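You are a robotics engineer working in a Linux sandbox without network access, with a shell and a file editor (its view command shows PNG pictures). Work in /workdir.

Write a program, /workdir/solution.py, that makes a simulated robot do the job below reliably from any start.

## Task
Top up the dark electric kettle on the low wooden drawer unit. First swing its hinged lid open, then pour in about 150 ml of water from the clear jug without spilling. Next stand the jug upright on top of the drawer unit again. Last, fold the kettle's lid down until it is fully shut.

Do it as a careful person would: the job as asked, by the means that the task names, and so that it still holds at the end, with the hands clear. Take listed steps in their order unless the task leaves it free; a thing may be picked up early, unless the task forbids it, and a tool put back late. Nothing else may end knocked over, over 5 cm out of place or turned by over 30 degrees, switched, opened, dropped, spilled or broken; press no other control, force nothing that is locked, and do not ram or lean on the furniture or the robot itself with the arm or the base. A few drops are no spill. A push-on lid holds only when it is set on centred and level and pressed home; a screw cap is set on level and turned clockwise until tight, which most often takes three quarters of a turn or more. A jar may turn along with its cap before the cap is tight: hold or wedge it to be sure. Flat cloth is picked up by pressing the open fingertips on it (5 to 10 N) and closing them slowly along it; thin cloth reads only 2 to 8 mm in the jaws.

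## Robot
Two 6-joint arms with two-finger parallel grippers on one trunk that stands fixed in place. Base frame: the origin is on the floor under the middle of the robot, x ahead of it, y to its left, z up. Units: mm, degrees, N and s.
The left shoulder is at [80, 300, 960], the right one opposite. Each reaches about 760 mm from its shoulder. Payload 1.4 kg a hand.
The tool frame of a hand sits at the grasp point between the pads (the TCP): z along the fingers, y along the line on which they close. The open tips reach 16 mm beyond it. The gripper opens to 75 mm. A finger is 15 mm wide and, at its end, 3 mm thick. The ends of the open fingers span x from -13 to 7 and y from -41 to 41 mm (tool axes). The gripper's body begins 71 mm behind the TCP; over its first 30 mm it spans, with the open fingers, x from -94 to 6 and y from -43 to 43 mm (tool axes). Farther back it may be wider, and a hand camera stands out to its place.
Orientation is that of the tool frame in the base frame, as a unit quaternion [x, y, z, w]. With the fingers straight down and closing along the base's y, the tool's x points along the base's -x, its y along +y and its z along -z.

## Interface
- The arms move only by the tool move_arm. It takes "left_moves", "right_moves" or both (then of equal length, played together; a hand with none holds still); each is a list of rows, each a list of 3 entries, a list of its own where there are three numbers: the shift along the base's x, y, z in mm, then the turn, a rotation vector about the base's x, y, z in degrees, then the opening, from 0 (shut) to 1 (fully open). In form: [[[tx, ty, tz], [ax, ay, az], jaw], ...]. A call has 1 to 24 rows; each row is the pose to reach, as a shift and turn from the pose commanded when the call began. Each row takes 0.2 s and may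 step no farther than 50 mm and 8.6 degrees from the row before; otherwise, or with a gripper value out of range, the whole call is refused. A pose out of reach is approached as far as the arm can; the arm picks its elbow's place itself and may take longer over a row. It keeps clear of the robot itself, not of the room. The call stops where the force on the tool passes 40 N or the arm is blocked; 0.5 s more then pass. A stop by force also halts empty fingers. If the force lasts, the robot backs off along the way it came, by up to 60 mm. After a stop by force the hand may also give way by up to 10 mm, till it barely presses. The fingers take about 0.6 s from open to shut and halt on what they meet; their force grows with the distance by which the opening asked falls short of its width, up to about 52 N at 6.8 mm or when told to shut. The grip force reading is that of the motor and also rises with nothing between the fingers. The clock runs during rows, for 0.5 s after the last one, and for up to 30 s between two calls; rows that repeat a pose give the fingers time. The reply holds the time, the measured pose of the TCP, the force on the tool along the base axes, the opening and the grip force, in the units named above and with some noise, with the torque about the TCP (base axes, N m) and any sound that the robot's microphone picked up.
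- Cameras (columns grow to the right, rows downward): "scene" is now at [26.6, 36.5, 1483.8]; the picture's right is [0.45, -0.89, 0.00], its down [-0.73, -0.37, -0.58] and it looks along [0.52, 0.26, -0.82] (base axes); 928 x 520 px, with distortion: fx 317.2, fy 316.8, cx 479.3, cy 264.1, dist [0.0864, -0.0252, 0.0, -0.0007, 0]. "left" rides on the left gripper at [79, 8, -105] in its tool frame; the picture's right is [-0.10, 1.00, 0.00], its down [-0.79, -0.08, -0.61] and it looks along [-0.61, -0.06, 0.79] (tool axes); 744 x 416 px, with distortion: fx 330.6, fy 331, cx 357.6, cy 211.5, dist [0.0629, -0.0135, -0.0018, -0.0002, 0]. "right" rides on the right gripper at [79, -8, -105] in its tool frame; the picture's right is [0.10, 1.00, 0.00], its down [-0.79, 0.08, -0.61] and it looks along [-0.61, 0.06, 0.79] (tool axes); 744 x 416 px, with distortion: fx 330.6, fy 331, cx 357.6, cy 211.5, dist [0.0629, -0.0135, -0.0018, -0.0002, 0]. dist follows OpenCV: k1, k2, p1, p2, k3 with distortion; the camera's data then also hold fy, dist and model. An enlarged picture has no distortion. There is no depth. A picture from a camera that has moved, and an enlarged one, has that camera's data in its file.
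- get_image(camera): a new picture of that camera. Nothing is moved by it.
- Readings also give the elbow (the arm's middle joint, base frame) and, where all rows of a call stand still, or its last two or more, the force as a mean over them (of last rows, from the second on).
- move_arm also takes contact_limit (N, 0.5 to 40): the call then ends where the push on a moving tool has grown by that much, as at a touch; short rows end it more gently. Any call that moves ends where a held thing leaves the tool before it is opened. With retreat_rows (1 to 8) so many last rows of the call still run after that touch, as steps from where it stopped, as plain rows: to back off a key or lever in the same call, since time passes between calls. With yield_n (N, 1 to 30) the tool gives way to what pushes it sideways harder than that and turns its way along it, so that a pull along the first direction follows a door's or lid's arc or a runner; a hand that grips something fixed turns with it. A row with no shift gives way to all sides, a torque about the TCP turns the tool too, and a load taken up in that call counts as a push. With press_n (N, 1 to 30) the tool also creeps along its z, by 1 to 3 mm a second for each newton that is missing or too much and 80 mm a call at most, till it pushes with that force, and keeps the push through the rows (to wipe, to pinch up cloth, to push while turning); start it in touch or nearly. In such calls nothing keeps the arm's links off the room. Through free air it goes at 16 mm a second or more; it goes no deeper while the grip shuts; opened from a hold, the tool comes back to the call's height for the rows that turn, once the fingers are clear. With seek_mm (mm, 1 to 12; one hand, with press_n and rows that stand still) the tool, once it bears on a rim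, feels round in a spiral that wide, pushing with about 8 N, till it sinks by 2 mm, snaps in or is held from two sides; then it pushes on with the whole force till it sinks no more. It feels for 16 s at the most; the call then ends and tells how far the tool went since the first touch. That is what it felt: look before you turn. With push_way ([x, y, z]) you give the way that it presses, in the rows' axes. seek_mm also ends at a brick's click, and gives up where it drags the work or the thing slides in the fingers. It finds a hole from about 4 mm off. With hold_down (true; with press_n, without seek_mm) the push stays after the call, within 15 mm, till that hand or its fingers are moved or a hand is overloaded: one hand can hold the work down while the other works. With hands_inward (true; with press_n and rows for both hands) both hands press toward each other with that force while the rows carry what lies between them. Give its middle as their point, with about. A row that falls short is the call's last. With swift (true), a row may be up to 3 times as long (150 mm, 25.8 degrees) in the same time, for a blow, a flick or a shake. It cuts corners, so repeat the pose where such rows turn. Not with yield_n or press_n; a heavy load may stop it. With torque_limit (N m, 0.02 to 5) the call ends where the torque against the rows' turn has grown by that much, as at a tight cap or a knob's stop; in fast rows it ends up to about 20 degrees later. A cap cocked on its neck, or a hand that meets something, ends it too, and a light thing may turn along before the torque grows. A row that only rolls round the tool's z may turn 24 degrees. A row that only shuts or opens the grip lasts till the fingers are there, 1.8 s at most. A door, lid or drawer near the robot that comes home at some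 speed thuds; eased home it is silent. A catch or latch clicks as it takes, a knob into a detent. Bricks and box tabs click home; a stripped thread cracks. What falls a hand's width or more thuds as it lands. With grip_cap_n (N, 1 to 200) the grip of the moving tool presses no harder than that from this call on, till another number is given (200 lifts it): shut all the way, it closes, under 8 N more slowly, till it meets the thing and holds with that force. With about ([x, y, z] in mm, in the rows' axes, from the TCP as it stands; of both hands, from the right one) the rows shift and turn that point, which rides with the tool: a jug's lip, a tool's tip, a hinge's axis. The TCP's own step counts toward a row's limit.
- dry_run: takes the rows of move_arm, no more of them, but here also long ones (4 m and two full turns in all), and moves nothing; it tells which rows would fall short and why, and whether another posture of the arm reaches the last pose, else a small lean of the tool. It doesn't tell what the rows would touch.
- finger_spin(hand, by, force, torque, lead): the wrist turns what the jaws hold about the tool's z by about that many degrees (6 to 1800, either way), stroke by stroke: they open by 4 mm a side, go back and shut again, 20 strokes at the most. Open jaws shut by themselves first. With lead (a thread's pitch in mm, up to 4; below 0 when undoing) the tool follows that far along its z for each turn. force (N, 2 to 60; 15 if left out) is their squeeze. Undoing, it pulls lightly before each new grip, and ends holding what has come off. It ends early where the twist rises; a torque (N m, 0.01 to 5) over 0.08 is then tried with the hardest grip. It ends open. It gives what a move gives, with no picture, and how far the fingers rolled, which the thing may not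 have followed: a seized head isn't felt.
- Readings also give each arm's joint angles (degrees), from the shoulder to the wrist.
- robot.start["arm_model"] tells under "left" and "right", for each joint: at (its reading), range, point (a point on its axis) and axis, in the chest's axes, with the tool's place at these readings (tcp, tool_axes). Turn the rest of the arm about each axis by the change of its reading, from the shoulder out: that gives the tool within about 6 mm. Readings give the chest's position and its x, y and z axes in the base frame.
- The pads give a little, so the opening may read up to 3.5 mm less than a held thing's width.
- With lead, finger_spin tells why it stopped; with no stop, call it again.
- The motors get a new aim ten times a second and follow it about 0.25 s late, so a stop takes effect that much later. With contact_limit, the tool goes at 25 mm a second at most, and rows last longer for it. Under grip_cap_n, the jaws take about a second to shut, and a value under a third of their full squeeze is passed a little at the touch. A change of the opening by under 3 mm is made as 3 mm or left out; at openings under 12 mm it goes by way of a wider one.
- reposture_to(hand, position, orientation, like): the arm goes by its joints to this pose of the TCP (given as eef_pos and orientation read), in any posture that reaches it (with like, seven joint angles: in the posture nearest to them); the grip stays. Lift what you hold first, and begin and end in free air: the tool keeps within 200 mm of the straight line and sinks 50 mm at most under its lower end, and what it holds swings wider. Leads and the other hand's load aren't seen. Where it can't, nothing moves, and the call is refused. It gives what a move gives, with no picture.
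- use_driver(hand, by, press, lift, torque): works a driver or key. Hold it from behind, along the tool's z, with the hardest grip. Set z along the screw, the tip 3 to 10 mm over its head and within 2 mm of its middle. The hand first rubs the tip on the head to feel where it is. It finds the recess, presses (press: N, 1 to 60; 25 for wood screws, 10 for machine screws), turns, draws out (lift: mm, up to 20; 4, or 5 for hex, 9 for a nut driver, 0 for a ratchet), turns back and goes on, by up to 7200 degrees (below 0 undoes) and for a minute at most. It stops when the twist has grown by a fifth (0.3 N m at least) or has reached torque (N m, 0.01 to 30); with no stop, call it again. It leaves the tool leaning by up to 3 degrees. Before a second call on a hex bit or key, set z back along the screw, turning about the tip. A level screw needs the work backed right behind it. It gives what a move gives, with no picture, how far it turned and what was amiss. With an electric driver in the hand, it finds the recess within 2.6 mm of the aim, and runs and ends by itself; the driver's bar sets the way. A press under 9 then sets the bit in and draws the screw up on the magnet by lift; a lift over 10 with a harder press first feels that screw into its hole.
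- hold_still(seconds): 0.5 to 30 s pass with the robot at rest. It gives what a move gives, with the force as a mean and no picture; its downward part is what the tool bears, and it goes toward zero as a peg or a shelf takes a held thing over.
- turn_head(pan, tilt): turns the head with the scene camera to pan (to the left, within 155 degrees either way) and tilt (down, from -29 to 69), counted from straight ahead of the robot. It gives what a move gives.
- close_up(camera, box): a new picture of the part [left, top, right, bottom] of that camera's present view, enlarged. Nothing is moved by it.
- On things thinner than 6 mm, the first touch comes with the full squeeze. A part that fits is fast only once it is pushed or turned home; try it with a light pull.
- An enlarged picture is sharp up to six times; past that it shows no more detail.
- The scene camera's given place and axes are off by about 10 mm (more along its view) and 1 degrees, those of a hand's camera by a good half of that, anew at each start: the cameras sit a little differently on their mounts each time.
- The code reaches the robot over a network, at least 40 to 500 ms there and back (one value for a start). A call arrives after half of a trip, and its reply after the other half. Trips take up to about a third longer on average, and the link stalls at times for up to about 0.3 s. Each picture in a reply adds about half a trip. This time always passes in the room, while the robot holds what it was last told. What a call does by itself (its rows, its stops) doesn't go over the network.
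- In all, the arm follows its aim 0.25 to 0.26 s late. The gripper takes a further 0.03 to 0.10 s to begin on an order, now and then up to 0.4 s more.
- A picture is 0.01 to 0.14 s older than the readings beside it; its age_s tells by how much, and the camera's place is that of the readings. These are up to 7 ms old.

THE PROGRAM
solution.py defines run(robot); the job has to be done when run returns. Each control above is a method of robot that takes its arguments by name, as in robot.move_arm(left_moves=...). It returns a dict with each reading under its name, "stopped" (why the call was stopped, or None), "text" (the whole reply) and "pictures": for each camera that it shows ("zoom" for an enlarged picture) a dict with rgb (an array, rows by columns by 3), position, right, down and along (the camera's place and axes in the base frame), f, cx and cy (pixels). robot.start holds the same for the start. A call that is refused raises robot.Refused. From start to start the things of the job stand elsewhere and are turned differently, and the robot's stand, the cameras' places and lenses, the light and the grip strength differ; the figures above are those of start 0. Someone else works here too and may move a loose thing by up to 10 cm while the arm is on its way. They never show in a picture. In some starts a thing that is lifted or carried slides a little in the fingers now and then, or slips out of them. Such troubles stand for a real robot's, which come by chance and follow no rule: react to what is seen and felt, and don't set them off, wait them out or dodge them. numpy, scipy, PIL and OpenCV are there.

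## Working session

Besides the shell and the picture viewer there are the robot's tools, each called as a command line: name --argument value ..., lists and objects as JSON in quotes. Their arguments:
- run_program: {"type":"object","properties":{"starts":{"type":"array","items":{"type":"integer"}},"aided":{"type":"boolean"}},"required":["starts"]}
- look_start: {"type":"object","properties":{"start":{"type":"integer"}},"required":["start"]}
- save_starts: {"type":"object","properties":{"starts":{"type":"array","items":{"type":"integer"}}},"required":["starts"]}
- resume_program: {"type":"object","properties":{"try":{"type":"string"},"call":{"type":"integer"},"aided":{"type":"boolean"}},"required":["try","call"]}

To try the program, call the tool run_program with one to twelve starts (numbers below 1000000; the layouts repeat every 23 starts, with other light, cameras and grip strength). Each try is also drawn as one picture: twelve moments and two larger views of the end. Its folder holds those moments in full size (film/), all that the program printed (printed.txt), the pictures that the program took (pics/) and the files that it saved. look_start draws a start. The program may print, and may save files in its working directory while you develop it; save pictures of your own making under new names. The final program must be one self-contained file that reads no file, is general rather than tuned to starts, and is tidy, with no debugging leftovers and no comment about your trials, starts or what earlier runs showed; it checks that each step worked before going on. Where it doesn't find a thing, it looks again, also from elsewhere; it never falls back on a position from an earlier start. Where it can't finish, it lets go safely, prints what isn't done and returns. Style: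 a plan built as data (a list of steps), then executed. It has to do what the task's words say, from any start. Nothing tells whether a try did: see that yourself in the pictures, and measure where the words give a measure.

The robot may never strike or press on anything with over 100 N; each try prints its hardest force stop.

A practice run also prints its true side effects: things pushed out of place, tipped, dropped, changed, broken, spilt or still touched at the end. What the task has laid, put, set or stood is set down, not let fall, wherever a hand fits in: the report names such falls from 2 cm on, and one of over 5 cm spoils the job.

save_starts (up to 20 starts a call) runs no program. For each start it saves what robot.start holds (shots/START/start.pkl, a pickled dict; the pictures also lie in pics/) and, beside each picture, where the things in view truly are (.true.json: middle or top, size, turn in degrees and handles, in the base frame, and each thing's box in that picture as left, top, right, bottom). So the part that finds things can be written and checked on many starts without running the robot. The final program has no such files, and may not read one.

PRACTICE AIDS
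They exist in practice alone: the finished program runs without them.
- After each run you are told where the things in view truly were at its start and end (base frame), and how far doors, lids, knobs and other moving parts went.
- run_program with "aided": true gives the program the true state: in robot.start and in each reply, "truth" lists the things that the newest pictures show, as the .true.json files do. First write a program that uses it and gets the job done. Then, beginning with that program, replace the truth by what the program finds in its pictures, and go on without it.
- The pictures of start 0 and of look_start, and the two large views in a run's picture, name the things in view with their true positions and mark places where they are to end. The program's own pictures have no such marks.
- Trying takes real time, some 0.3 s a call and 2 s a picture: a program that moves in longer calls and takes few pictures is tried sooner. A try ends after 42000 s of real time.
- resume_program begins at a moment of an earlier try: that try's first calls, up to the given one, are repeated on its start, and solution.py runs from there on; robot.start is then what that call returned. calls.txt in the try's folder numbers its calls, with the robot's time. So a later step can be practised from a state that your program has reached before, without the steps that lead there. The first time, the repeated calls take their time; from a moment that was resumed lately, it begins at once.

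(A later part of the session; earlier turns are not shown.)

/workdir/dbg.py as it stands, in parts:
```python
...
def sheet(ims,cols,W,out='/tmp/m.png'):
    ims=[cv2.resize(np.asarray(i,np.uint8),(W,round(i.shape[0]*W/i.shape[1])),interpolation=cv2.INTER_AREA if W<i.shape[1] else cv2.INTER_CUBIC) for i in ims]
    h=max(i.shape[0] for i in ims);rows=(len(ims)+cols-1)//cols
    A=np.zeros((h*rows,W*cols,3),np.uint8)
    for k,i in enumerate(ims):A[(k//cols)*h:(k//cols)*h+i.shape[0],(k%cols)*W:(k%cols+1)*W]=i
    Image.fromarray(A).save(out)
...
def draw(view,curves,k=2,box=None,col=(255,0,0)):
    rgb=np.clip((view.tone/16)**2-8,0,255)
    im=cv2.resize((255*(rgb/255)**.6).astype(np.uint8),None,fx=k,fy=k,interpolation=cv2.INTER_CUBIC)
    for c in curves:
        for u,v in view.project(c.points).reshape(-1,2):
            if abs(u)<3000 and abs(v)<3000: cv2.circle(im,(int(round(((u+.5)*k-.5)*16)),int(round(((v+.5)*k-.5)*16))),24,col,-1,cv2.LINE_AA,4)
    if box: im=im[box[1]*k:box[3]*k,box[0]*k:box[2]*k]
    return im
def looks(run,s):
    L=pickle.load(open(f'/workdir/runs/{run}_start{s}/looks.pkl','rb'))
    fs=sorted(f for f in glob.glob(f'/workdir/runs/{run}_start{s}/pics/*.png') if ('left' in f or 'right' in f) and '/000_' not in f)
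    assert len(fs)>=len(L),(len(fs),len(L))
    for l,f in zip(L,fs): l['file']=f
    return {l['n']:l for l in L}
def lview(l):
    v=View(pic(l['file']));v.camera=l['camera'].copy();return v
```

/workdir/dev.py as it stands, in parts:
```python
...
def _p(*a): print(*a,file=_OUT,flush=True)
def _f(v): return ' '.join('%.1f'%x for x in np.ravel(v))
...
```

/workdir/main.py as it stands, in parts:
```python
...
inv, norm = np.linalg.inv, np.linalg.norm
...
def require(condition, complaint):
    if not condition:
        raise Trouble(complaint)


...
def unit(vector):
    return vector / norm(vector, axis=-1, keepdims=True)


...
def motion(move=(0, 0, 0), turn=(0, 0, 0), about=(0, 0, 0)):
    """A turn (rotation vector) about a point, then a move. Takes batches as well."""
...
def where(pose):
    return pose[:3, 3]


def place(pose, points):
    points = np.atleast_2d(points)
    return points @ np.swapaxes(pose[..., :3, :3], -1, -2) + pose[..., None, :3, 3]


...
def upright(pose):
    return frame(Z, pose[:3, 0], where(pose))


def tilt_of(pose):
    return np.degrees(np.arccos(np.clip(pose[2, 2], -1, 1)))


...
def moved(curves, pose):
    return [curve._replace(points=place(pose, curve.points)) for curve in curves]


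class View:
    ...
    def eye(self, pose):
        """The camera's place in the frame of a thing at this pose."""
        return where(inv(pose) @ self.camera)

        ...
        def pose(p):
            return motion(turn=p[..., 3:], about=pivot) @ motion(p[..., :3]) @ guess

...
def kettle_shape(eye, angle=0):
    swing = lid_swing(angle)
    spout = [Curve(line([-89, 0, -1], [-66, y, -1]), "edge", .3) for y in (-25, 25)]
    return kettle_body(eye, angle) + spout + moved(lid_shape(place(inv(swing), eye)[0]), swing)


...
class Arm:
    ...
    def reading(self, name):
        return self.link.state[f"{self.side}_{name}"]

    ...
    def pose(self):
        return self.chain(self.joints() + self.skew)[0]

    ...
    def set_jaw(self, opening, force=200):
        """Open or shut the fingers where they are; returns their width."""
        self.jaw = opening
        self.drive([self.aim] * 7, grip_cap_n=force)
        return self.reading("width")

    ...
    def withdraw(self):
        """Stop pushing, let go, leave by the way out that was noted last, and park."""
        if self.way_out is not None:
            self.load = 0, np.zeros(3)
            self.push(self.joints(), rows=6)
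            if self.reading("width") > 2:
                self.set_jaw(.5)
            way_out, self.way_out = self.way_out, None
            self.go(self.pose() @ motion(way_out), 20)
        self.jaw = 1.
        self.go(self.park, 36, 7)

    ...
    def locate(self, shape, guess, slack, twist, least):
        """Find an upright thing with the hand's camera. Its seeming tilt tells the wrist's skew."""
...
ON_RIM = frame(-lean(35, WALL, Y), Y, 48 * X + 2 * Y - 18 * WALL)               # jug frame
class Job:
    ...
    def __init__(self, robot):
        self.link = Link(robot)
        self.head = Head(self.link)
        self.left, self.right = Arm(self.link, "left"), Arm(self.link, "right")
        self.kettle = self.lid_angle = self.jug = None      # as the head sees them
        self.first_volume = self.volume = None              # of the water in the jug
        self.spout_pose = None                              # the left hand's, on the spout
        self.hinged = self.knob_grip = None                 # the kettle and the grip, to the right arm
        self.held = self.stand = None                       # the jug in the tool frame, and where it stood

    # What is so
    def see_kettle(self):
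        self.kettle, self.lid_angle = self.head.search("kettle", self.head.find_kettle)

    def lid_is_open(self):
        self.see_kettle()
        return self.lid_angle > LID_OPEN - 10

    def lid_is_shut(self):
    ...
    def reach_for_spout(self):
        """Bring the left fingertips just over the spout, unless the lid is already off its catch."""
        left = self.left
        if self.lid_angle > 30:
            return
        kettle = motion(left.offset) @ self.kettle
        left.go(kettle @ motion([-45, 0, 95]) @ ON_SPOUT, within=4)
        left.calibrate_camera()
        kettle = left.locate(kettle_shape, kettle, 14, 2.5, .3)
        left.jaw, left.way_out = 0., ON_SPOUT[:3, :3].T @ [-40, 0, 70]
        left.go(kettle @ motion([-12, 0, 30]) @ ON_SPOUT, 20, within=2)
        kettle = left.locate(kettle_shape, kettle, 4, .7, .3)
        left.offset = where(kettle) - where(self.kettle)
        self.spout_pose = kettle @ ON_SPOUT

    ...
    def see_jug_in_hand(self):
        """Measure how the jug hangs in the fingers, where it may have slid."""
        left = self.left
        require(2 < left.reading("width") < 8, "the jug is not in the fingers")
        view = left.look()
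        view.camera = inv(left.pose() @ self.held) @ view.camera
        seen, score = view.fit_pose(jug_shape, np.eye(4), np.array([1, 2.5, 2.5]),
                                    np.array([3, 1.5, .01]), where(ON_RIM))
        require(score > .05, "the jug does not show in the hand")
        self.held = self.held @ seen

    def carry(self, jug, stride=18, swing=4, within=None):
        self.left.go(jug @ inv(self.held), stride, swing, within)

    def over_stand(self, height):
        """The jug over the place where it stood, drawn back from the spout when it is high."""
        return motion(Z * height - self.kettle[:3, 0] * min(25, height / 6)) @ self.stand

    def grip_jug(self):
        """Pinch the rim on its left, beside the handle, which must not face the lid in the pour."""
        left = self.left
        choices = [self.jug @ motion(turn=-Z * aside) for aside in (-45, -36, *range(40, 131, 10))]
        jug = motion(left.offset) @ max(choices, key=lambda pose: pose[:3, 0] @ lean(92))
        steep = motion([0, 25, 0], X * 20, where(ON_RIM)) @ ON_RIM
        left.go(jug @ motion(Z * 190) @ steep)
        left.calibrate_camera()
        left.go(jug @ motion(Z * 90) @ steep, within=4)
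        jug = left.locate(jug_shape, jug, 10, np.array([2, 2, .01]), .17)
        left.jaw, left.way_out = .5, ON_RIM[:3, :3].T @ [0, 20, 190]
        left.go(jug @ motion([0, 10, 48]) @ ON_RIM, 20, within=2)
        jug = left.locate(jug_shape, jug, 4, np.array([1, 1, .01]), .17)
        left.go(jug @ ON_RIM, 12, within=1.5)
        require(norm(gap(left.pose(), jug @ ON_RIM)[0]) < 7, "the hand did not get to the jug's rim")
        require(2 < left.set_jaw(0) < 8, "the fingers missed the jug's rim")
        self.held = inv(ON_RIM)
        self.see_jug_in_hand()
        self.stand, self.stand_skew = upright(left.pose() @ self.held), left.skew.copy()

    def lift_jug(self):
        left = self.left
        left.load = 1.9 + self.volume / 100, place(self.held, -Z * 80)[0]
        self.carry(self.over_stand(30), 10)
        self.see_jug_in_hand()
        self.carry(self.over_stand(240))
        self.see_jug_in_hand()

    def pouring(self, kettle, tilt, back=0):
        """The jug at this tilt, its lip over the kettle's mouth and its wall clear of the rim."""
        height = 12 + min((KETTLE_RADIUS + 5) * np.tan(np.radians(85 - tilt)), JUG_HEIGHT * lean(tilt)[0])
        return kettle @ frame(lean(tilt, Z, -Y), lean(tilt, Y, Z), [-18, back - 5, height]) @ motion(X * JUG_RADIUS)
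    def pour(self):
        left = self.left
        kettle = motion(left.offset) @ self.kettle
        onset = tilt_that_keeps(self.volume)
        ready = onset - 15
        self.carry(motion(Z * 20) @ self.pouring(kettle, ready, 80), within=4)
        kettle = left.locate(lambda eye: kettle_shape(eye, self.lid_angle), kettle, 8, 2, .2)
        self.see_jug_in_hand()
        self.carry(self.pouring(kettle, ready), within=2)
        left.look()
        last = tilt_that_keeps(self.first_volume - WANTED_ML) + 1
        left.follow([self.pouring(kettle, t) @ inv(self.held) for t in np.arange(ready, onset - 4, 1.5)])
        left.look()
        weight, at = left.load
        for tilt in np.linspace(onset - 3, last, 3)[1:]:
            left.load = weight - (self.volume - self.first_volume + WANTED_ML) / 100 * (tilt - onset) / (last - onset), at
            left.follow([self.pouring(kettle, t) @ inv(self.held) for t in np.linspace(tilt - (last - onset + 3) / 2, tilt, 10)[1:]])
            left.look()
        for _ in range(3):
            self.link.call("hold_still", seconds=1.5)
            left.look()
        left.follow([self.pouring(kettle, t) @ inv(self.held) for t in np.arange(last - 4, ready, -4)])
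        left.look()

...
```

```bash
cd /workdir && cat dev.py x2.py dbg.py sm.py; ls; ls runs | tail -20
```

```text
# ------------------------------------------------------------------ DEV LOGGING
import pickle as _pk, sys as _sys, os as _os
np.set_printoptions(precision=1, suppress=True, linewidth=200)
_T={};_LOG=[];_OUT=open('log.txt','w');_J=[None];_N=[0];_STEP=['']
def _p(*a): print(*a,file=_OUT,flush=True)
def _f(v): return ' '.join('%.1f'%x for x in np.ravel(v))
def _truth():
    if not _T: return ''
    l,k,j=_T.get('kettle lid'),_T.get('electric kettle'),_T.get('water jug');s=''
    if l: s+=' lid %.1f'%l['now']
    if k: s+=' K %s t%s y%s'%(_f(k['centre']),k['tilt'],k['yaw'])
    if j: s+=' J %s t%s y%s'%(_f(j['centre']),j['tilt'],j['yaw'])
    return s
_call=Link.call
def _call2(self,control,**a):
    r=_call(self,control,**a);_N[0]+=1
    for t in r.get('truth') or []: _T[t['name']]=t
    if control in('move_arm','hold_still'):
        side='right' if 'right_moves' in a else 'left'
        extra=[x for x in r['text'].split('\n') if 'out of reach' in x or not x.startswith(('left','right','chest','head ','clock'))]
        _p('   #%d t%.1f %s n%d P %s F %s w%.1f |%s'%(_N[0],r['clock'],side[0],len(a.get(side+'_moves',[])),_f(r[side+'_eef_pos']),_f(r[side+'_force']),r[side+'_width'],_truth()),*extra)
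    return r
Link.call=_call2
_look=Arm.look
def _look2(self):
    v=_look(self);j=_J[0]
    _LOG.append(dict(n=_N[0],step=_STEP[0],side=self.side,camera=v.camera.copy(),tool=self.pose(),read=self.read_pose(),skew=self.skew.copy(),T=dict(_T),held=None if j.held is None else j.held.copy(),width=self.reading('width'),volume=j.volume,kettle=j.kettle,offset=self.offset.copy(),clock=self.link.state['clock'],q=self.joints()))
    _pk.dump(_LOG,open('looks.pkl','wb'));_p('   look #%d %s'%(_N[0],self.side))
    return v
Arm.look=_look2
_fp=View.fit_pose
def _fp2(self,shape,guess,slack,twist,pivot=None,coarsest=8,runs=2):
    P,sc=_fp(self,shape,guess,slack,twist,pivot,coarsest,runs)
    if coarsest>2: _p('   fit %s sc %.2f move %s turn %s'%(shape.__name__,sc,*map(_f,gap(guess,P))))
    return P,sc
View.fit_pose=_fp2
def _wrap(fn):
    def g(job,*a):
        _J[0]=job;_STEP[0]=fn.__name__;_p('>>',fn.__name__,'#%d'%_N[0])
        try: r=fn(job,*a)
        except Trouble as e: _p('!!',e);raise
        _p('<<',fn.__name__,r,'lid',None if job.lid_angle is None else '%.1f'%job.lid_angle,'V',None if job.volume is None else '%.1f'%job.volume,'offL',_f(job.left.offset),'offR',_f(job.right.offset),'skew',_f(job.left.skew[3:]),'|',_truth())
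        return r
    return g
PLAN=[Stage(s.goal,_wrap(s.reached),[_wrap(x) for x in s.steps]) for s in PLAN]
Job.clear_hands=_wrap(Job.clear_hands)

def run(robot):
    job=Job(robot);l=job.left;_J[0]=job
    job.see_kettle();job.water_is_poured()
    ev=[];home=where(job.jug).copy()
    sj=Arm.set_jaw
    Arm.set_jaw=lambda s,o,force=200: sj(s,o,CAP if o==0 else 200)
    try:
      for rep in range(5):
        job.grip_jug();w=l.reading('width');ev.append('| grip %.1f F%.0f'%(w,l.reading('grip_force')))
        l.load = 1.9 + job.volume / 100, place(job.held, -Z * 80)[0]
        t0=job.link.state['clock']
        job.stand=motion((home-where(job.jug))*[1,1,0]+job.kettle[:3,0]*18)@job.stand
        def rel():
            j=_T['water jug'];return np.array(j['centre'])-where(l.read_pose())
        for h in (30,130,230,130,30,10):
            job.carry(motion(Z*h)@job.stand)
            if abs(l.reading('width')-w)>.35:
                w=l.reading('width');ev.append('t%.0f h%d w%.1f F%.0f tilt%d'%(job.link.state['clock']-t0,h,w,l.reading('grip_force'),_T['water jug']['tilt']))
        ev.append('end t%.0f tilt%d dz%.0f'%(job.link.state['clock']-t0,_T['water jug']['tilt'],rel()[2]))
        job.see_jug_in_hand();job.carry(motion(Z*8)@job.stand,within=2);l.load=0,np.zeros(3);job.carry(job.stand,3);l.set_jaw(.5);job.held=None;job.clear_hands();job.water_is_poured()
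    except Trouble as e: ev.append('!! %s t%.0f'%(str(e)[:70],job.link.state['clock']))
    print(*ev)
CAP=24
import pickle,sys,json,glob,numpy as np,cv2,time
from PIL import Image
import main as M
from main import *
np.set_printoptions(precision=1,suppress=True,linewidth=200)
def sheet(ims,cols,W,out='/tmp/m.png'):
    ims=[cv2.resize(np.asarray(i,np.uint8),(W,round(i.shape[0]*W/i.shape[1])),interpolation=cv2.INTER_AREA if W<i.shape[1] else cv2.INTER_CUBIC) for i in ims]
    h=max(i.shape[0] for i in ims);rows=(len(ims)+cols-1)//cols
    A=np.zeros((h*rows,W*cols,3),np.uint8)
    for k,i in enumerate(ims):A[(k//cols)*h:(k//cols)*h+i.shape[0],(k%cols)*W:(k%cols+1)*W]=i
    Image.fromarray(A).save(out)
def load(run,s): return pickle.load(open(f'/workdir/runs/{run}_start{s}/D.pkl','rb'))
def pic(path):
    p=json.load(open(path[:-4]+'.json'));p['rgb']=np.array(Image.open(path).convert('RGB'));return p
def draw(view,curves,k=2,box=None,col=(255,0,0)):
    rgb=np.clip((view.tone/16)**2-8,0,255)
    im=cv2.resize((255*(rgb/255)**.6).astype(np.uint8),None,fx=k,fy=k,interpolation=cv2.INTER_CUBIC)
    for c in curves:
        for u,v in view.project(c.points).reshape(-1,2):
            if abs(u)<3000 and abs(v)<3000: cv2.circle(im,(int(round(((u+.5)*k-.5)*16)),int(round(((v+.5)*k-.5)*16))),24,col,-1,cv2.LINE_AA,4)
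    if box: im=im[box[1]*k:box[3]*k,box[0]*k:box[2]*k]
    return im
def looks(run,s):
    L=pickle.load(open(f'/workdir/runs/{run}_start{s}/looks.pkl','rb'))
    fs=sorted(f for f in glob.glob(f'/workdir/runs/{run}_start{s}/pics/*.png') if ('left' in f or 'right' in f) and '/000_' not in f)
    assert len(fs)>=len(L),(len(fs),len(L))
    for l,f in zip(L,fs): l['file']=f
    return {l['n']:l for l in L}
def lview(l):
    v=View(pic(l['file']));v.camera=l['camera'].copy();return v
import sys
from PIL import Image
out=sys.argv[1]; cols=int(sys.argv[2]); W=int(sys.argv[3]); fs=sys.argv[4:]
ims=[Image.open(f).convert('RGB') for f in fs]
ims=[i.resize((W,round(i.height*W/i.width)),Image.LANCZOS) for i in ims]
h=max(i.height for i in ims);rows=(len(ims)+cols-1)//cols
M=Image.new('RGB',(W*cols,h*rows))
for k,i in enumerate(ims): M.paste(i,((k%cols)*W,(k//cols)*h))
M.save(out)
dbg.py
dev.py
dv.py
e1.py
e10.py
e11.py
e2.py
e3.py
e4.py
e5.py
e6.py
e7.py
e8.py
e9.py
f1.py
f2.py
f3.py
f4.py
fitf.py
fitk.py
kin.py
lib0.py
lib1.py
lib2.py
log.txt
main.py
models.py
mont.py
pics
runs
shots
show.sh
sm.py
solution.py
start0
t1.py
t2.py
t3.py
t4.py
t5.py
t6.py
t7.py
tab.py
vis.py
x1.py
x2.py
017_start1
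017_start12
017_start15
017_start16
017_start20
017_start5
017_start7
018_start0
019_start0
020_start0
021_start0
022_start0
022_start1
022_start2
022_start3
022_start4
022_start5
023_start0
023_start1
023_start4
```

```bash
cd /workdir && cat > v1.py <<'E'
from dbg import *
L=looks('021',0)
print([(n,l['step']) for n,l in L.items()])
ims=[]
for n in (63,66,71,106):
    if n not in L: continue
    l=L[n];v=lview(l);K=motion(l['offset'])@l['kettle']
    ims.append(draw(v,moved(kettle_shape(v.eye(K),83),K),2))
sheet(ims,2,900)
E
python v1.py; ls runs/016_start0/pics | head -80
```

```text
[(5, 'reach_for_spout'), (6, 'reach_for_spout'), (9, 'reach_for_spout'), (11, 'grip_knob'), (12, 'grip_knob'), (15, 'grip_knob'), (57, 'grip_jug'), (59, 'grip_jug'), (63, 'grip_jug'), (65, 'lift_jug'), (67, 'lift_jug'), (71, 'pour'), (73, 'clear_hands'), (75, 'clear_hands'), (92, 'grip_jug'), (95, 'grip_jug'), (98, 'grip_jug'), (100, 'lift_jug'), (102, 'lift_jug'), (106, 'pour'), (109, 'clear_hands'), (111, 'clear_hands'), (128, 'grip_jug'), (131, 'grip_jug'), (135, 'grip_jug'), (137, 'lift_jug')]
000_left.json
000_left.png
000_right.json
000_right.png
000_scene.json
000_scene.png
002_scene.json
002_scene.png
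003_zoom.json
003_zoom.png
041_zoom.json
041_zoom.png
049_left.json
049_left.png
053_left.json
053_left.png
057_left.json
057_left.png
058_zoom.json
058_zoom.png
060_left.json
060_left.png
061_zoom.json
061_zoom.png
064_left.json
064_left.png
066_left.json
066_left.png
067_zoom.json
067_zoom.png
069_left.json
069_left.png
072_left.json
072_left.png
073_zoom.json
073_zoom.png
075_left.json
075_left.png
077_left.json
077_left.png
078_zoom.json
078_zoom.png
081_left.json
081_left.png
083_left.json
083_left.png
084_zoom.json
084_zoom.png
086_left.json
086_left.png
089_left.json
089_left.png
090_zoom.json
090_zoom.png
092_left.json
092_left.png
094_left.json
094_left.png
095_zoom.json
095_zoom.png
098_left.json
098_left.png
100_left.json
100_left.png
101_zoom.json
101_zoom.png
103_left.json
103_left.png
107_left.json
107_left.png
117_zoom.json
117_zoom.png
118_zoom.json
118_zoom.png
```

View /tmp/m.png

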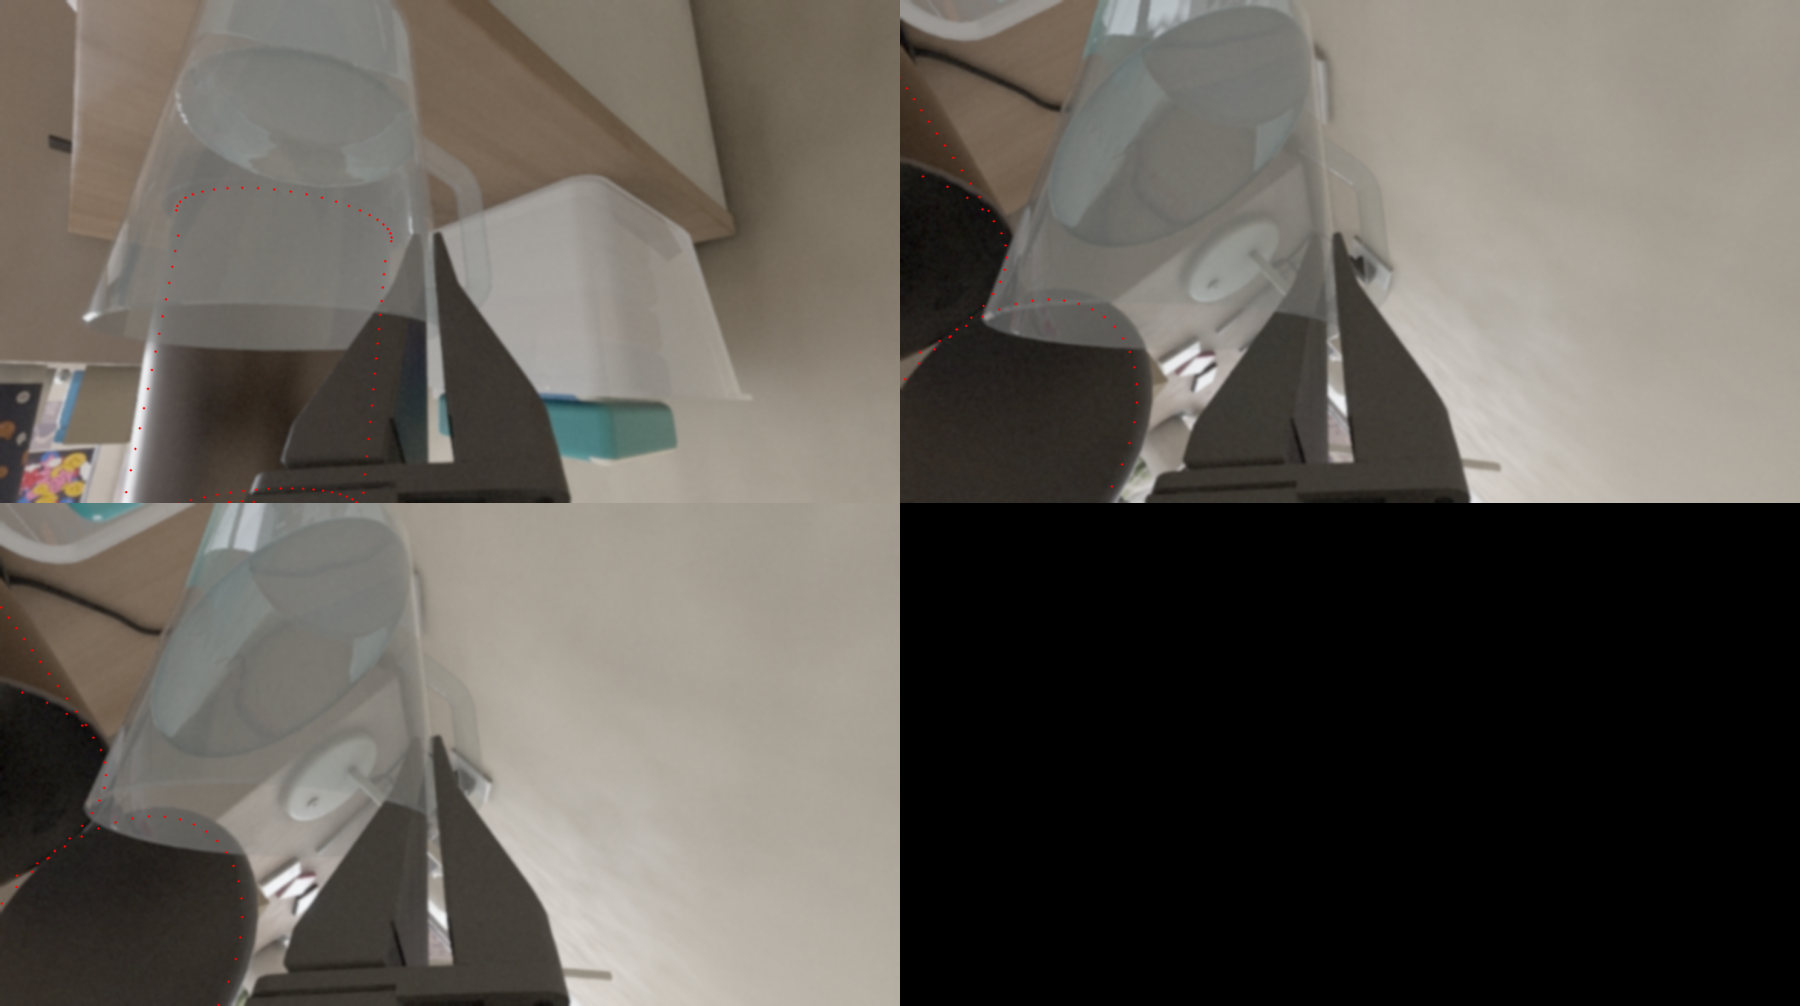

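```bash
cd /workdir/runs/016_start0/pics && python /workdir/sm.py /tmp/m.png 3 640 057_left.png 058_zoom.png 066_left.png 067_zoom.png 083_left.png 084_zoom.png 094_left.png 095_zoom.png 100_left.png 101_zoom.png 103_left.png 107_left.png; cat ../printed.txt | tail -40; sed -n 1,200p /workdir/e10.py | grep -n -i -A28 "pour" | head -80
```

```text
pop 10 t 31.5 |L 454.8 39.4 824.4 : -0.2 1.4 17.4 |R 503.6 13.2 858.9 : -1.5 -3.2 -5.7 : -0.4 0.5 0.2 w 14.5 |lid 5.6 K 549.0 -32.0 720.0 1
open 88.4 t 40.3 |L 421.5 71.1 845.6 : 2.3 -1.4 -2.2 |R 595.0 -67.7 935.2 : -9.7 -1.5 1.8 : -0.3 -0.1 -0.2 w 14.8 |lid 85.0 K 550.0 -32.0 719.0 1
clear t 47.0 |L 421.5 71.2 845.6 : 2.7 -3.0 -3.4 |R 399.4 -304.3 924.1 : 5.1 -1.6 0.0 : 0.1 0.0 0.1 w 37.7 |lid 84.8 K 550.0 -32.0 719.0 1
at t 56.9 |L 364.1 109.3 705.9 z 57.4 -1.1 -81.9 F 1.8 -2.0 -2.5 w 38.0 0.0 |J 382.0 80.0 660.0 tilt 0 yaw 54.0 {}
grip t 59.1 |L 364.1 108.3 705.9 z 57.9 -1.6 -81.5 F 1.1 -1.4 -1.0 w 4.6 52.3 |J 382.0 84.0 661.0 tilt 2 yaw 55.0 {}
lift t 64.5 |L 364.4 108.2 916.9 z 58.1 -0.3 -81.4 F -0.2 0.9 -1.9 w 4.6 51.9 |J 382.0 84.0 871.0 tilt 2 yaw 56.0 {}
over t 70.2 |L 598.8 72.6 954.5 z 70.5 -7.8 -70.5 F -6.5 3.0 -3.8 w 4.6 52.2 |J 607.0 63.0 897.0 tilt 32 yaw 2.0 {}
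th 45 t 73.1 |L 596.1 66.2 942.7 z 79.0 0.5 -61.3 F 9.5 -6.1 -1.8 w 4.6 51.2 |J 612.0 66.0 884.0 tilt 43 yaw -2.0 {}
    t 76.0 |L 596.1 66.2 942.4 z 79.0 0.5 -61.3 F 6.9 -4.4 -3.5 w 4.6 52.1 |J 612.0 66.0 884.0 tilt 43 yaw -2.0 {}
th 50 t 77.8 |L 591.3 62.6 943.6 z 82.1 5.1 -56.9 F 3.4 -2.3 -2.9 w 4.6 51.8 |J 611.0 66.0 886.0 tilt 48 yaw -4.0 {}
    t 80.7 |L 591.3 62.6 943.7 z 82.1 5.1 -56.9 F 4.2 -1.8 -2.6 w 4.6 52.0 |J 611.0 66.0 886.0 tilt 48 yaw -4.0 {}
th 54 t 82.3 |L 588.4 59.2 943.9 z 85.1 7.5 -52.0 F 8.9 -7.5 -3.2 w 4.6 51.8 |J 611.0 65.0 887.0 tilt 52 yaw -7.0 {}
    t 85.2 |L 588.3 59.2 943.4 z 85.1 7.5 -52.0 F 4.5 -3.5 -2.4 w 4.6 51.8 |J 611.0 65.0 887.0 tilt 52 yaw -7.0 {}
th 58 t 86.7 |L 584.9 55.2 946.7 z 87.2 10.7 -47.7 F -0.1 -1.0 -1.2 w 4.6 52.0 |J 610.0 63.0 893.0 tilt 56 yaw -9.0 {}
    t 89.6 |L 584.9 55.2 946.7 z 87.2 10.7 -47.7 F 1.1 -0.8 -0.9 w 4.6 52.4 |J 610.0 63.0 893.0 tilt 56 yaw -9.0 {}
th 62 t 91.1 |L 581.2 51.3 947.7 z 89.5 13.1 -42.7 F 1.9 -0.7 -0.3 w 4.6 52.1 |J 609.0 62.0 895.0 tilt 60 yaw -12.0 {}
    t 94.0 |L 581.3 51.3 947.6 z 89.5 13.1 -42.7 F 0.1 0.4 0.0 w 4.6 52.3 |J 609.0 62.0 895.0 tilt 60 yaw -12.0 {}
th 66 t 95.6 |L 576.2 49.0 947.0 z 91.1 16.0 -37.9 F -2.1 2.2 -0.4 w 4.6 51.8 |J 607.0 63.0 897.0 tilt 64 yaw -15.0 {}
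    t 98.5 |L 576.2 49.0 947.1 z 91.1 16.0 -37.9 F -1.3 1.8 -0.5 w 4.6 52.3 |J 607.0 62.0 897.0 tilt 64 yaw -15.0 {}
th 70 t 100.0 |L 573.5 43.8 950.8 z 93.0 17.7 -32.2 F 0.2 0.5 -0.2 w 4.6 52.0 |J 607.0 59.0 903.0 tilt 68 yaw -18.0 {}
    t 102.9 |L 573.5 43.8 950.9 z 93.0 17.7 -32.2 F 0.6 -0.8 -1.0 w 4.6 51.4 |J 607.0 59.0 903.0 tilt 68 yaw -18.0 {}
th 74 t 104.4 |L 569.7 40.0 953.5 z 94.4 19.9 -26.2 F -0.6 2.0 -0.1 w 4.3 51.9 |J 606.0 58.0 908.0 tilt 73 yaw -22.0 {}
    t 107.3 |L 569.7 40.0 953.6 z 94.4 19.9 -26.2 F 0.2 0.5 -0.1 w 4.3 52.0 |J 606.0 58.0 908.0 tilt 73 yaw -22.0 {}
low t 121.8 |L 363.7 109.6 720.4 z 57.4 -0.8 -81.9 F -1.7 1.1 0.6 w 3.8 51.5 |J 388.0 85.0 675.0 tilt 6 yaw 56.0 {}
down t 124.0 |L 358.5 113.2 708.9 z 55.6 0.2 -83.1 F -5.0 3.1 13.1 w 3.8 51.6 |J 381.0 89.0 664.0 tilt 4 yaw 55.0 {}
end t 129.6 |L 360.9 307.0 855.4 z 57.1 -0.9 -82.1 F -0.2 -1.7 -0.2 w 37.7 0.0 |J 385.0 90.0 660.0 tilt 0 yaw 56.0 {}
```

View /tmp/m.png

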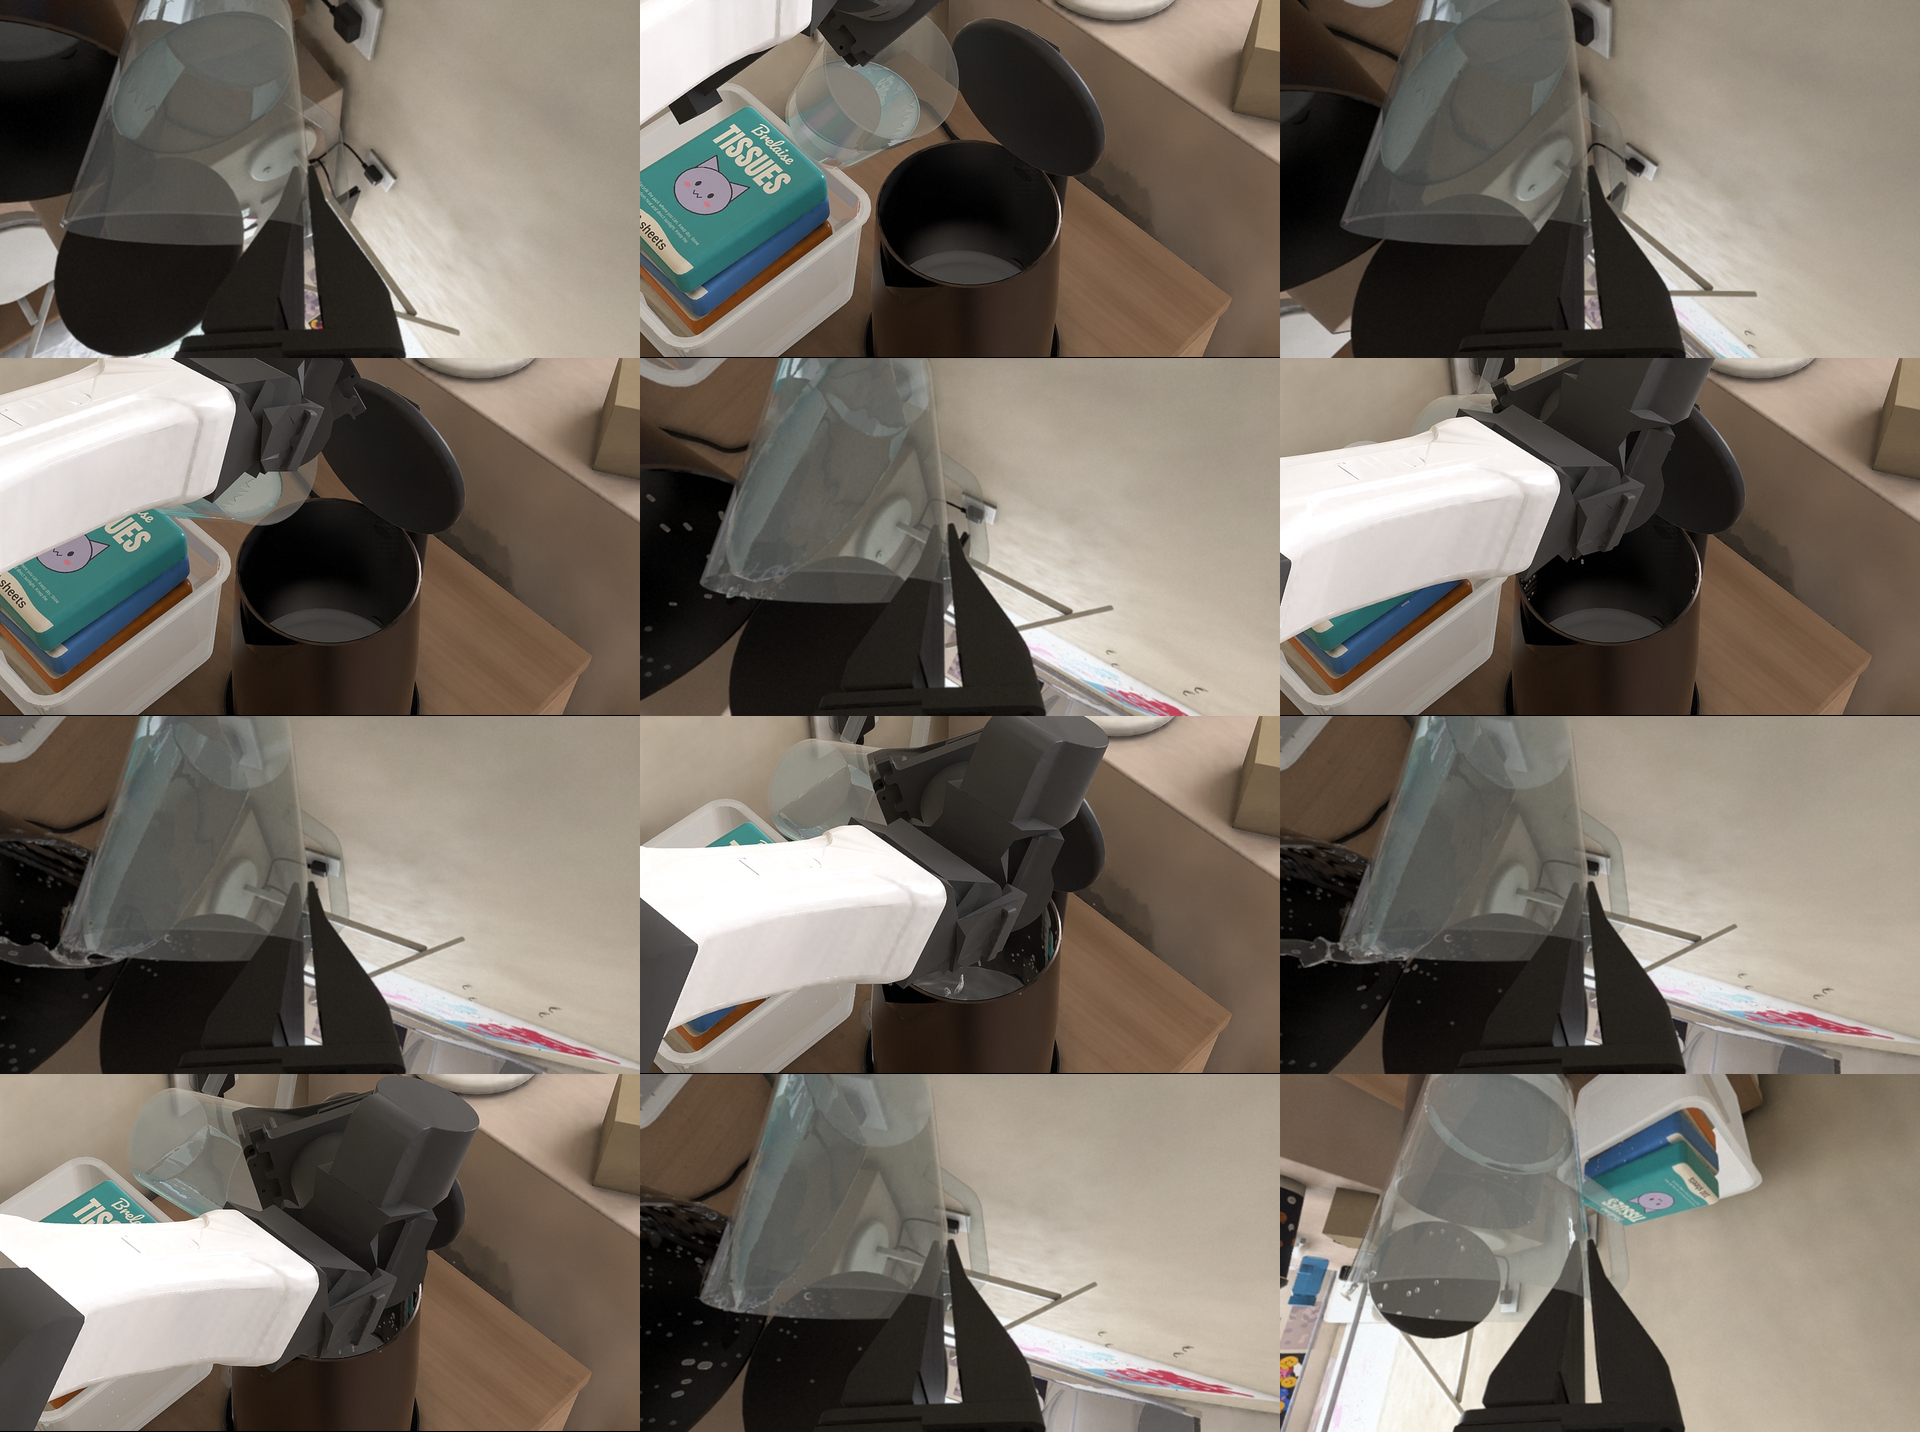

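```bash
cd /workdir && python - <<'E'
s=open('main.py').read()
def rep(a,b):
    global s
    assert s.count(a)==1,(s.count(a),a)
    s=s.replace(a,b)
rep("""        self.held = self.stand = None                       # the jug in the tool frame, and where it stood
""","""        self.held = None                                    # the jug in the tool frame
        self.stand = self.stand_skew = None                 # where it stood, and the arm's skew there
""")
rep("""        require(2 < left.reading("width") < 8, "the jug is not in the fingers")
""","""        require(left.reading("width") > 2, "the jug is not in the fingers")
""")
rep("""        require(2 < left.set_jaw(0) < 8, "the fingers missed the jug's rim")
        self.held = inv(ON_RIM)
        self.see_jug_in_hand()
        self.stand, self.stand_skew = upright(left.pose() @ self.held), left.skew.copy()
""","""        require(2 < left.set_jaw(0) < 10, "the fingers missed the jug's rim")
        self.held, self.stand = inv(ON_RIM), None
        self.see_jug_in_hand()
        self.stand, self.stand_skew = upright(left.pose() @ self.held), left.skew.copy()
""")
rep("""        self.carry(self.over_stand(240))
        self.see_jug_in_hand()

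    def pouring""","""        self.carry(self.over_stand(240))
        self.see_jug_in_hand()
        inward = (where(self.kettle) - where(self.jug)) * [1, 1, 0]
        self.stand = motion(unit(inward) * np.clip(norm(inward) - 150, 0, 18)) @ self.stand

    def pouring""")
rep("""        kettle = left.locate(lambda eye: kettle_shape(eye, self.lid_angle), kettle, 8, 2, .2)
""","")
rep("""        self.carry(motion(Z * 20) @ self.pouring(kettle, ready, 80), within=4)
""","""        self.carry(motion(Z * 10) @ self.pouring(kettle, 25, 40), within=4)
""")
rep("""        kettle = motion(left.offset) @ self.kettle
        onset""","""        self.see_kettle()
        kettle = motion(left.offset) @ self.kettle
        onset""")
rep("""            if self.reading("width") > 2:
                self.set_jaw(.5)
""","""            if self.jaw == 0 and self.reading("width") > 2:
                self.set_jaw(.5)
""")
open('main.py','w').write(s)
d=open('dev.py').read()
d=d.replace("""        _p('   #%d t%.1f""","""        j=_J[0]
        if j is not None and j.held is not None:
            P=j.left.pose()@j.held;extra.append('  est J %s t%.1f'%(_f(place(P,-60*Z)),tilt_of(P)))
        _p('   #%d t%.1f""")
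open('dev.py','w').write(d)
E
cat main.py dev.py > solution.py; python -c "import solution"
```

```text
(no output)
```

run_program --starts '[0,2]' --aided true

```text
start 0: the program ran to its end; ended at 201 s after 134 calls; force stops 0; side effects: none; picture: runs/024_start0/film.png
truly, at the start (base frame, mm): kettle lid middle [533.0, -17.0, 830.0], turned to -0.0 degrees (shut 0.0, open 85.0); water jug middle [382.0, 80.0, 660.0], turned 54.0 degrees; electric kettle middle [551.0, -32.0, 719.0], turned -40.0 degrees; pedestal top top [607.0, 49.0, 600.0], turned -45.0 degrees; tissue pack middle [590.0, 187.0, 761.0], turned -137.0 degrees; tissue pack middle [590.0, 187.0, 726.0], turned -133.0 degrees; tissue pack middle [590.0, 187.0, 691.0], turned -137.0 degrees; tissue pack middle [590.0, 187.0, 656.0], turned -133.0 degrees; cup lid middle [700.0, -403.0, 894.0], turned -135.0 degrees; clear tub middle [598.0, 202.0, 670.0], turned -135.0 degrees; takeaway cup middle [700.0, -403.0, 805.0], turned -135.0 degrees; tissue pack middle [590.0, 187.0, 621.0], turned -137.0 degrees; small card box middle [757.0, -304.0, 767.0], turned -105.0 degrees; pedestal key middle [550.0, -234.0, 538.0], turned -135.0 degrees; pedestal lock middle [565.0, -222.0, 538.0], turned to 90.0 degrees (shut 0.0, open 90.0); kettle switch middle [617.0, -88.0, 639.0], turned to 0.0 degrees (shut 0.0, open 14.0)
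truly, at the end (base frame, mm): kettle lid middle [534.0, -17.0, 830.0], turned to -0.0 degrees (shut 0.0, open 85.0); water jug middle [396.0, 72.0, 660.0], turned 50.0 degrees; electric kettle middle [551.0, -31.0, 719.0], turned -38.0 degrees; tissue pack middle [590.0, 187.0, 761.0], turned -137.0 degrees; tissue pack middle [590.0, 187.0, 726.0], turned -133.0 degrees; tissue pack middle [590.0, 187.0, 691.0], turned -137.0 degrees; cup lid middle [700.0, -403.0, 894.0], turned -135.0 degrees; tissue pack middle [590.0, 187.0, 656.0], turned -133.0 degrees; takeaway cup middle [700.0, -403.0, 805.0], turned -135.0 degrees; clear tub middle [598.0, 202.0, 670.0], turned -135.0 degrees; tissue pack middle [590.0, 187.0, 621.0], turned -137.0 degrees; small card box middle [757.0, -304.0, 767.0], turned -105.0 degrees
truly, parts that move: kettle lid turns from 0 (shut) to 85 (open) degrees: -0 at the start, -0 to 85 on the way, -0 at the end; pedestal lock turns from 0 (shut) to 90 (open) degrees: 90 at the start, 90 to 90 on the way, 90 at the end; kettle switch turns from 0 (shut) to 14 (open) degrees: 0 at the start, 0 to 0 on the way, 0 at the end; pedestal top drawer slides from 0 (shut) to 330 (open) mm: 0 at the start, 0 to 0 on the way, 0 at the end; desk lamp head turns from 0 (shut) to 60 (open) degrees: 48 at the start, 48 to 48 on the way, 48 at the end; desk lamp power button slides from 0 (shut) to 2 (open) mm: -0 at the start, -0 to -0 on the way, -0 at the end; pedestal middle drawer slides from 0 (shut) to 330 (open) mm: 0 at the start, 0 to 0 on the way, 0 at the end
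Done: about 149 ml poured, the jug stands, the lid is shut.

start 2: the program ran to its end; ended at 267 s after 153 calls; force stops 0; side effects: none; picture: runs/024_start2/film.png
truly, at the start (base frame, mm): kettle lid middle [533.0, -17.0, 830.0], turned to -0.0 degrees (shut 0.0, open 85.0); water jug middle [401.0, 107.0, 660.0], turned 44.0 degrees; electric kettle middle [551.0, -32.0, 719.0], turned -40.0 degrees; pedestal top top [607.0, 49.0, 600.0], turned -45.0 degrees; tissue pack middle [590.0, 187.0, 761.0], turned -137.0 degrees; tissue pack middle [590.0, 187.0, 726.0], turned -133.0 degrees; tissue pack middle [590.0, 187.0, 691.0], turned -137.0 degrees; tissue pack middle [590.0, 187.0, 656.0], turned -133.0 degrees; clear tub middle [598.0, 202.0, 670.0], turned -135.0 degrees; cup lid middle [700.0, -403.0, 894.0], turned -135.0 degrees; takeaway cup middle [700.0, -403.0, 805.0], turned -135.0 degrees; tissue pack middle [590.0, 187.0, 621.0], turned -137.0 degrees; small card box middle [757.0, -304.0, 767.0], turned -105.0 degrees; pedestal key middle [550.0, -234.0, 538.0], turned -135.0 degrees; kettle switch middle [617.0, -88.0, 639.0], turned to 0.0 degrees (shut 0.0, open 14.0); pedestal lock middle [565.0, -222.0, 538.0], turned to 90.0 degrees (shut 0.0, open 90.0)
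truly, at the end (base frame, mm): kettle lid middle [534.0, -17.0, 830.0], turned to -0.0 degrees (shut 0.0, open 85.0); water jug middle [403.0, 102.0, 660.0], turned 41.0 degrees; electric kettle middle [551.0, -31.0, 719.0], turned -39.0 degrees; pedestal top top [607.0, 49.0, 600.0], turned -45.0 degrees; tissue pack middle [590.0, 187.0, 761.0], turned -137.0 degrees; tissue pack middle [590.0, 187.0, 726.0], turned -133.0 degrees; tissue pack middle [590.0, 187.0, 691.0], turned -137.0 degrees; cup lid middle [700.0, -403.0, 894.0], turned -135.0 degrees; tissue pack middle [590.0, 187.0, 656.0], turned -133.0 degrees; takeaway cup middle [700.0, -403.0, 805.0], turned -135.0 degrees; clear tub middle [598.0, 202.0, 670.0], turned -135.0 degrees; tissue pack middle [590.0, 187.0, 621.0], turned -137.0 degrees; small card box middle [757.0, -304.0, 767.0], turned -105.0 degrees
truly, parts that move: kettle lid turns from 0 (shut) to 85 (open) degrees: -0 at the start, -0 to 84.3 on the way, -0 at the end; kettle switch turns from 0 (shut) to 14 (open) degrees: 0 at the start, 0 to 0 on the way, 0 at the end; pedestal lock turns from 0 (shut) to 90 (open) degrees: 90 at the start, 90 to 90 on the way, 90 at the end; pedestal top drawer slides from 0 (shut) to 330 (open) mm: 0 at the start, 0 to 0 on the way, 0 at the end; desk lamp head turns from 0 (shut) to 60 (open) degrees: 48 at the start, 48 to 48 on the way, 48 at the end; desk lamp power button slides from 0 (shut) to 2 (open) mm: -0 at the start, -0 to -0 on the way, -0 at the end; pedestal middle drawer slides from 0 (shut) to 330 (open) mm: 0 at the start, 0 to 0 on the way, 0 at the end
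Trying to open the lid: the lid's knob does not show in the right camera.
Done: about 158 ml poured, the jug stands, the lid is shut.
```

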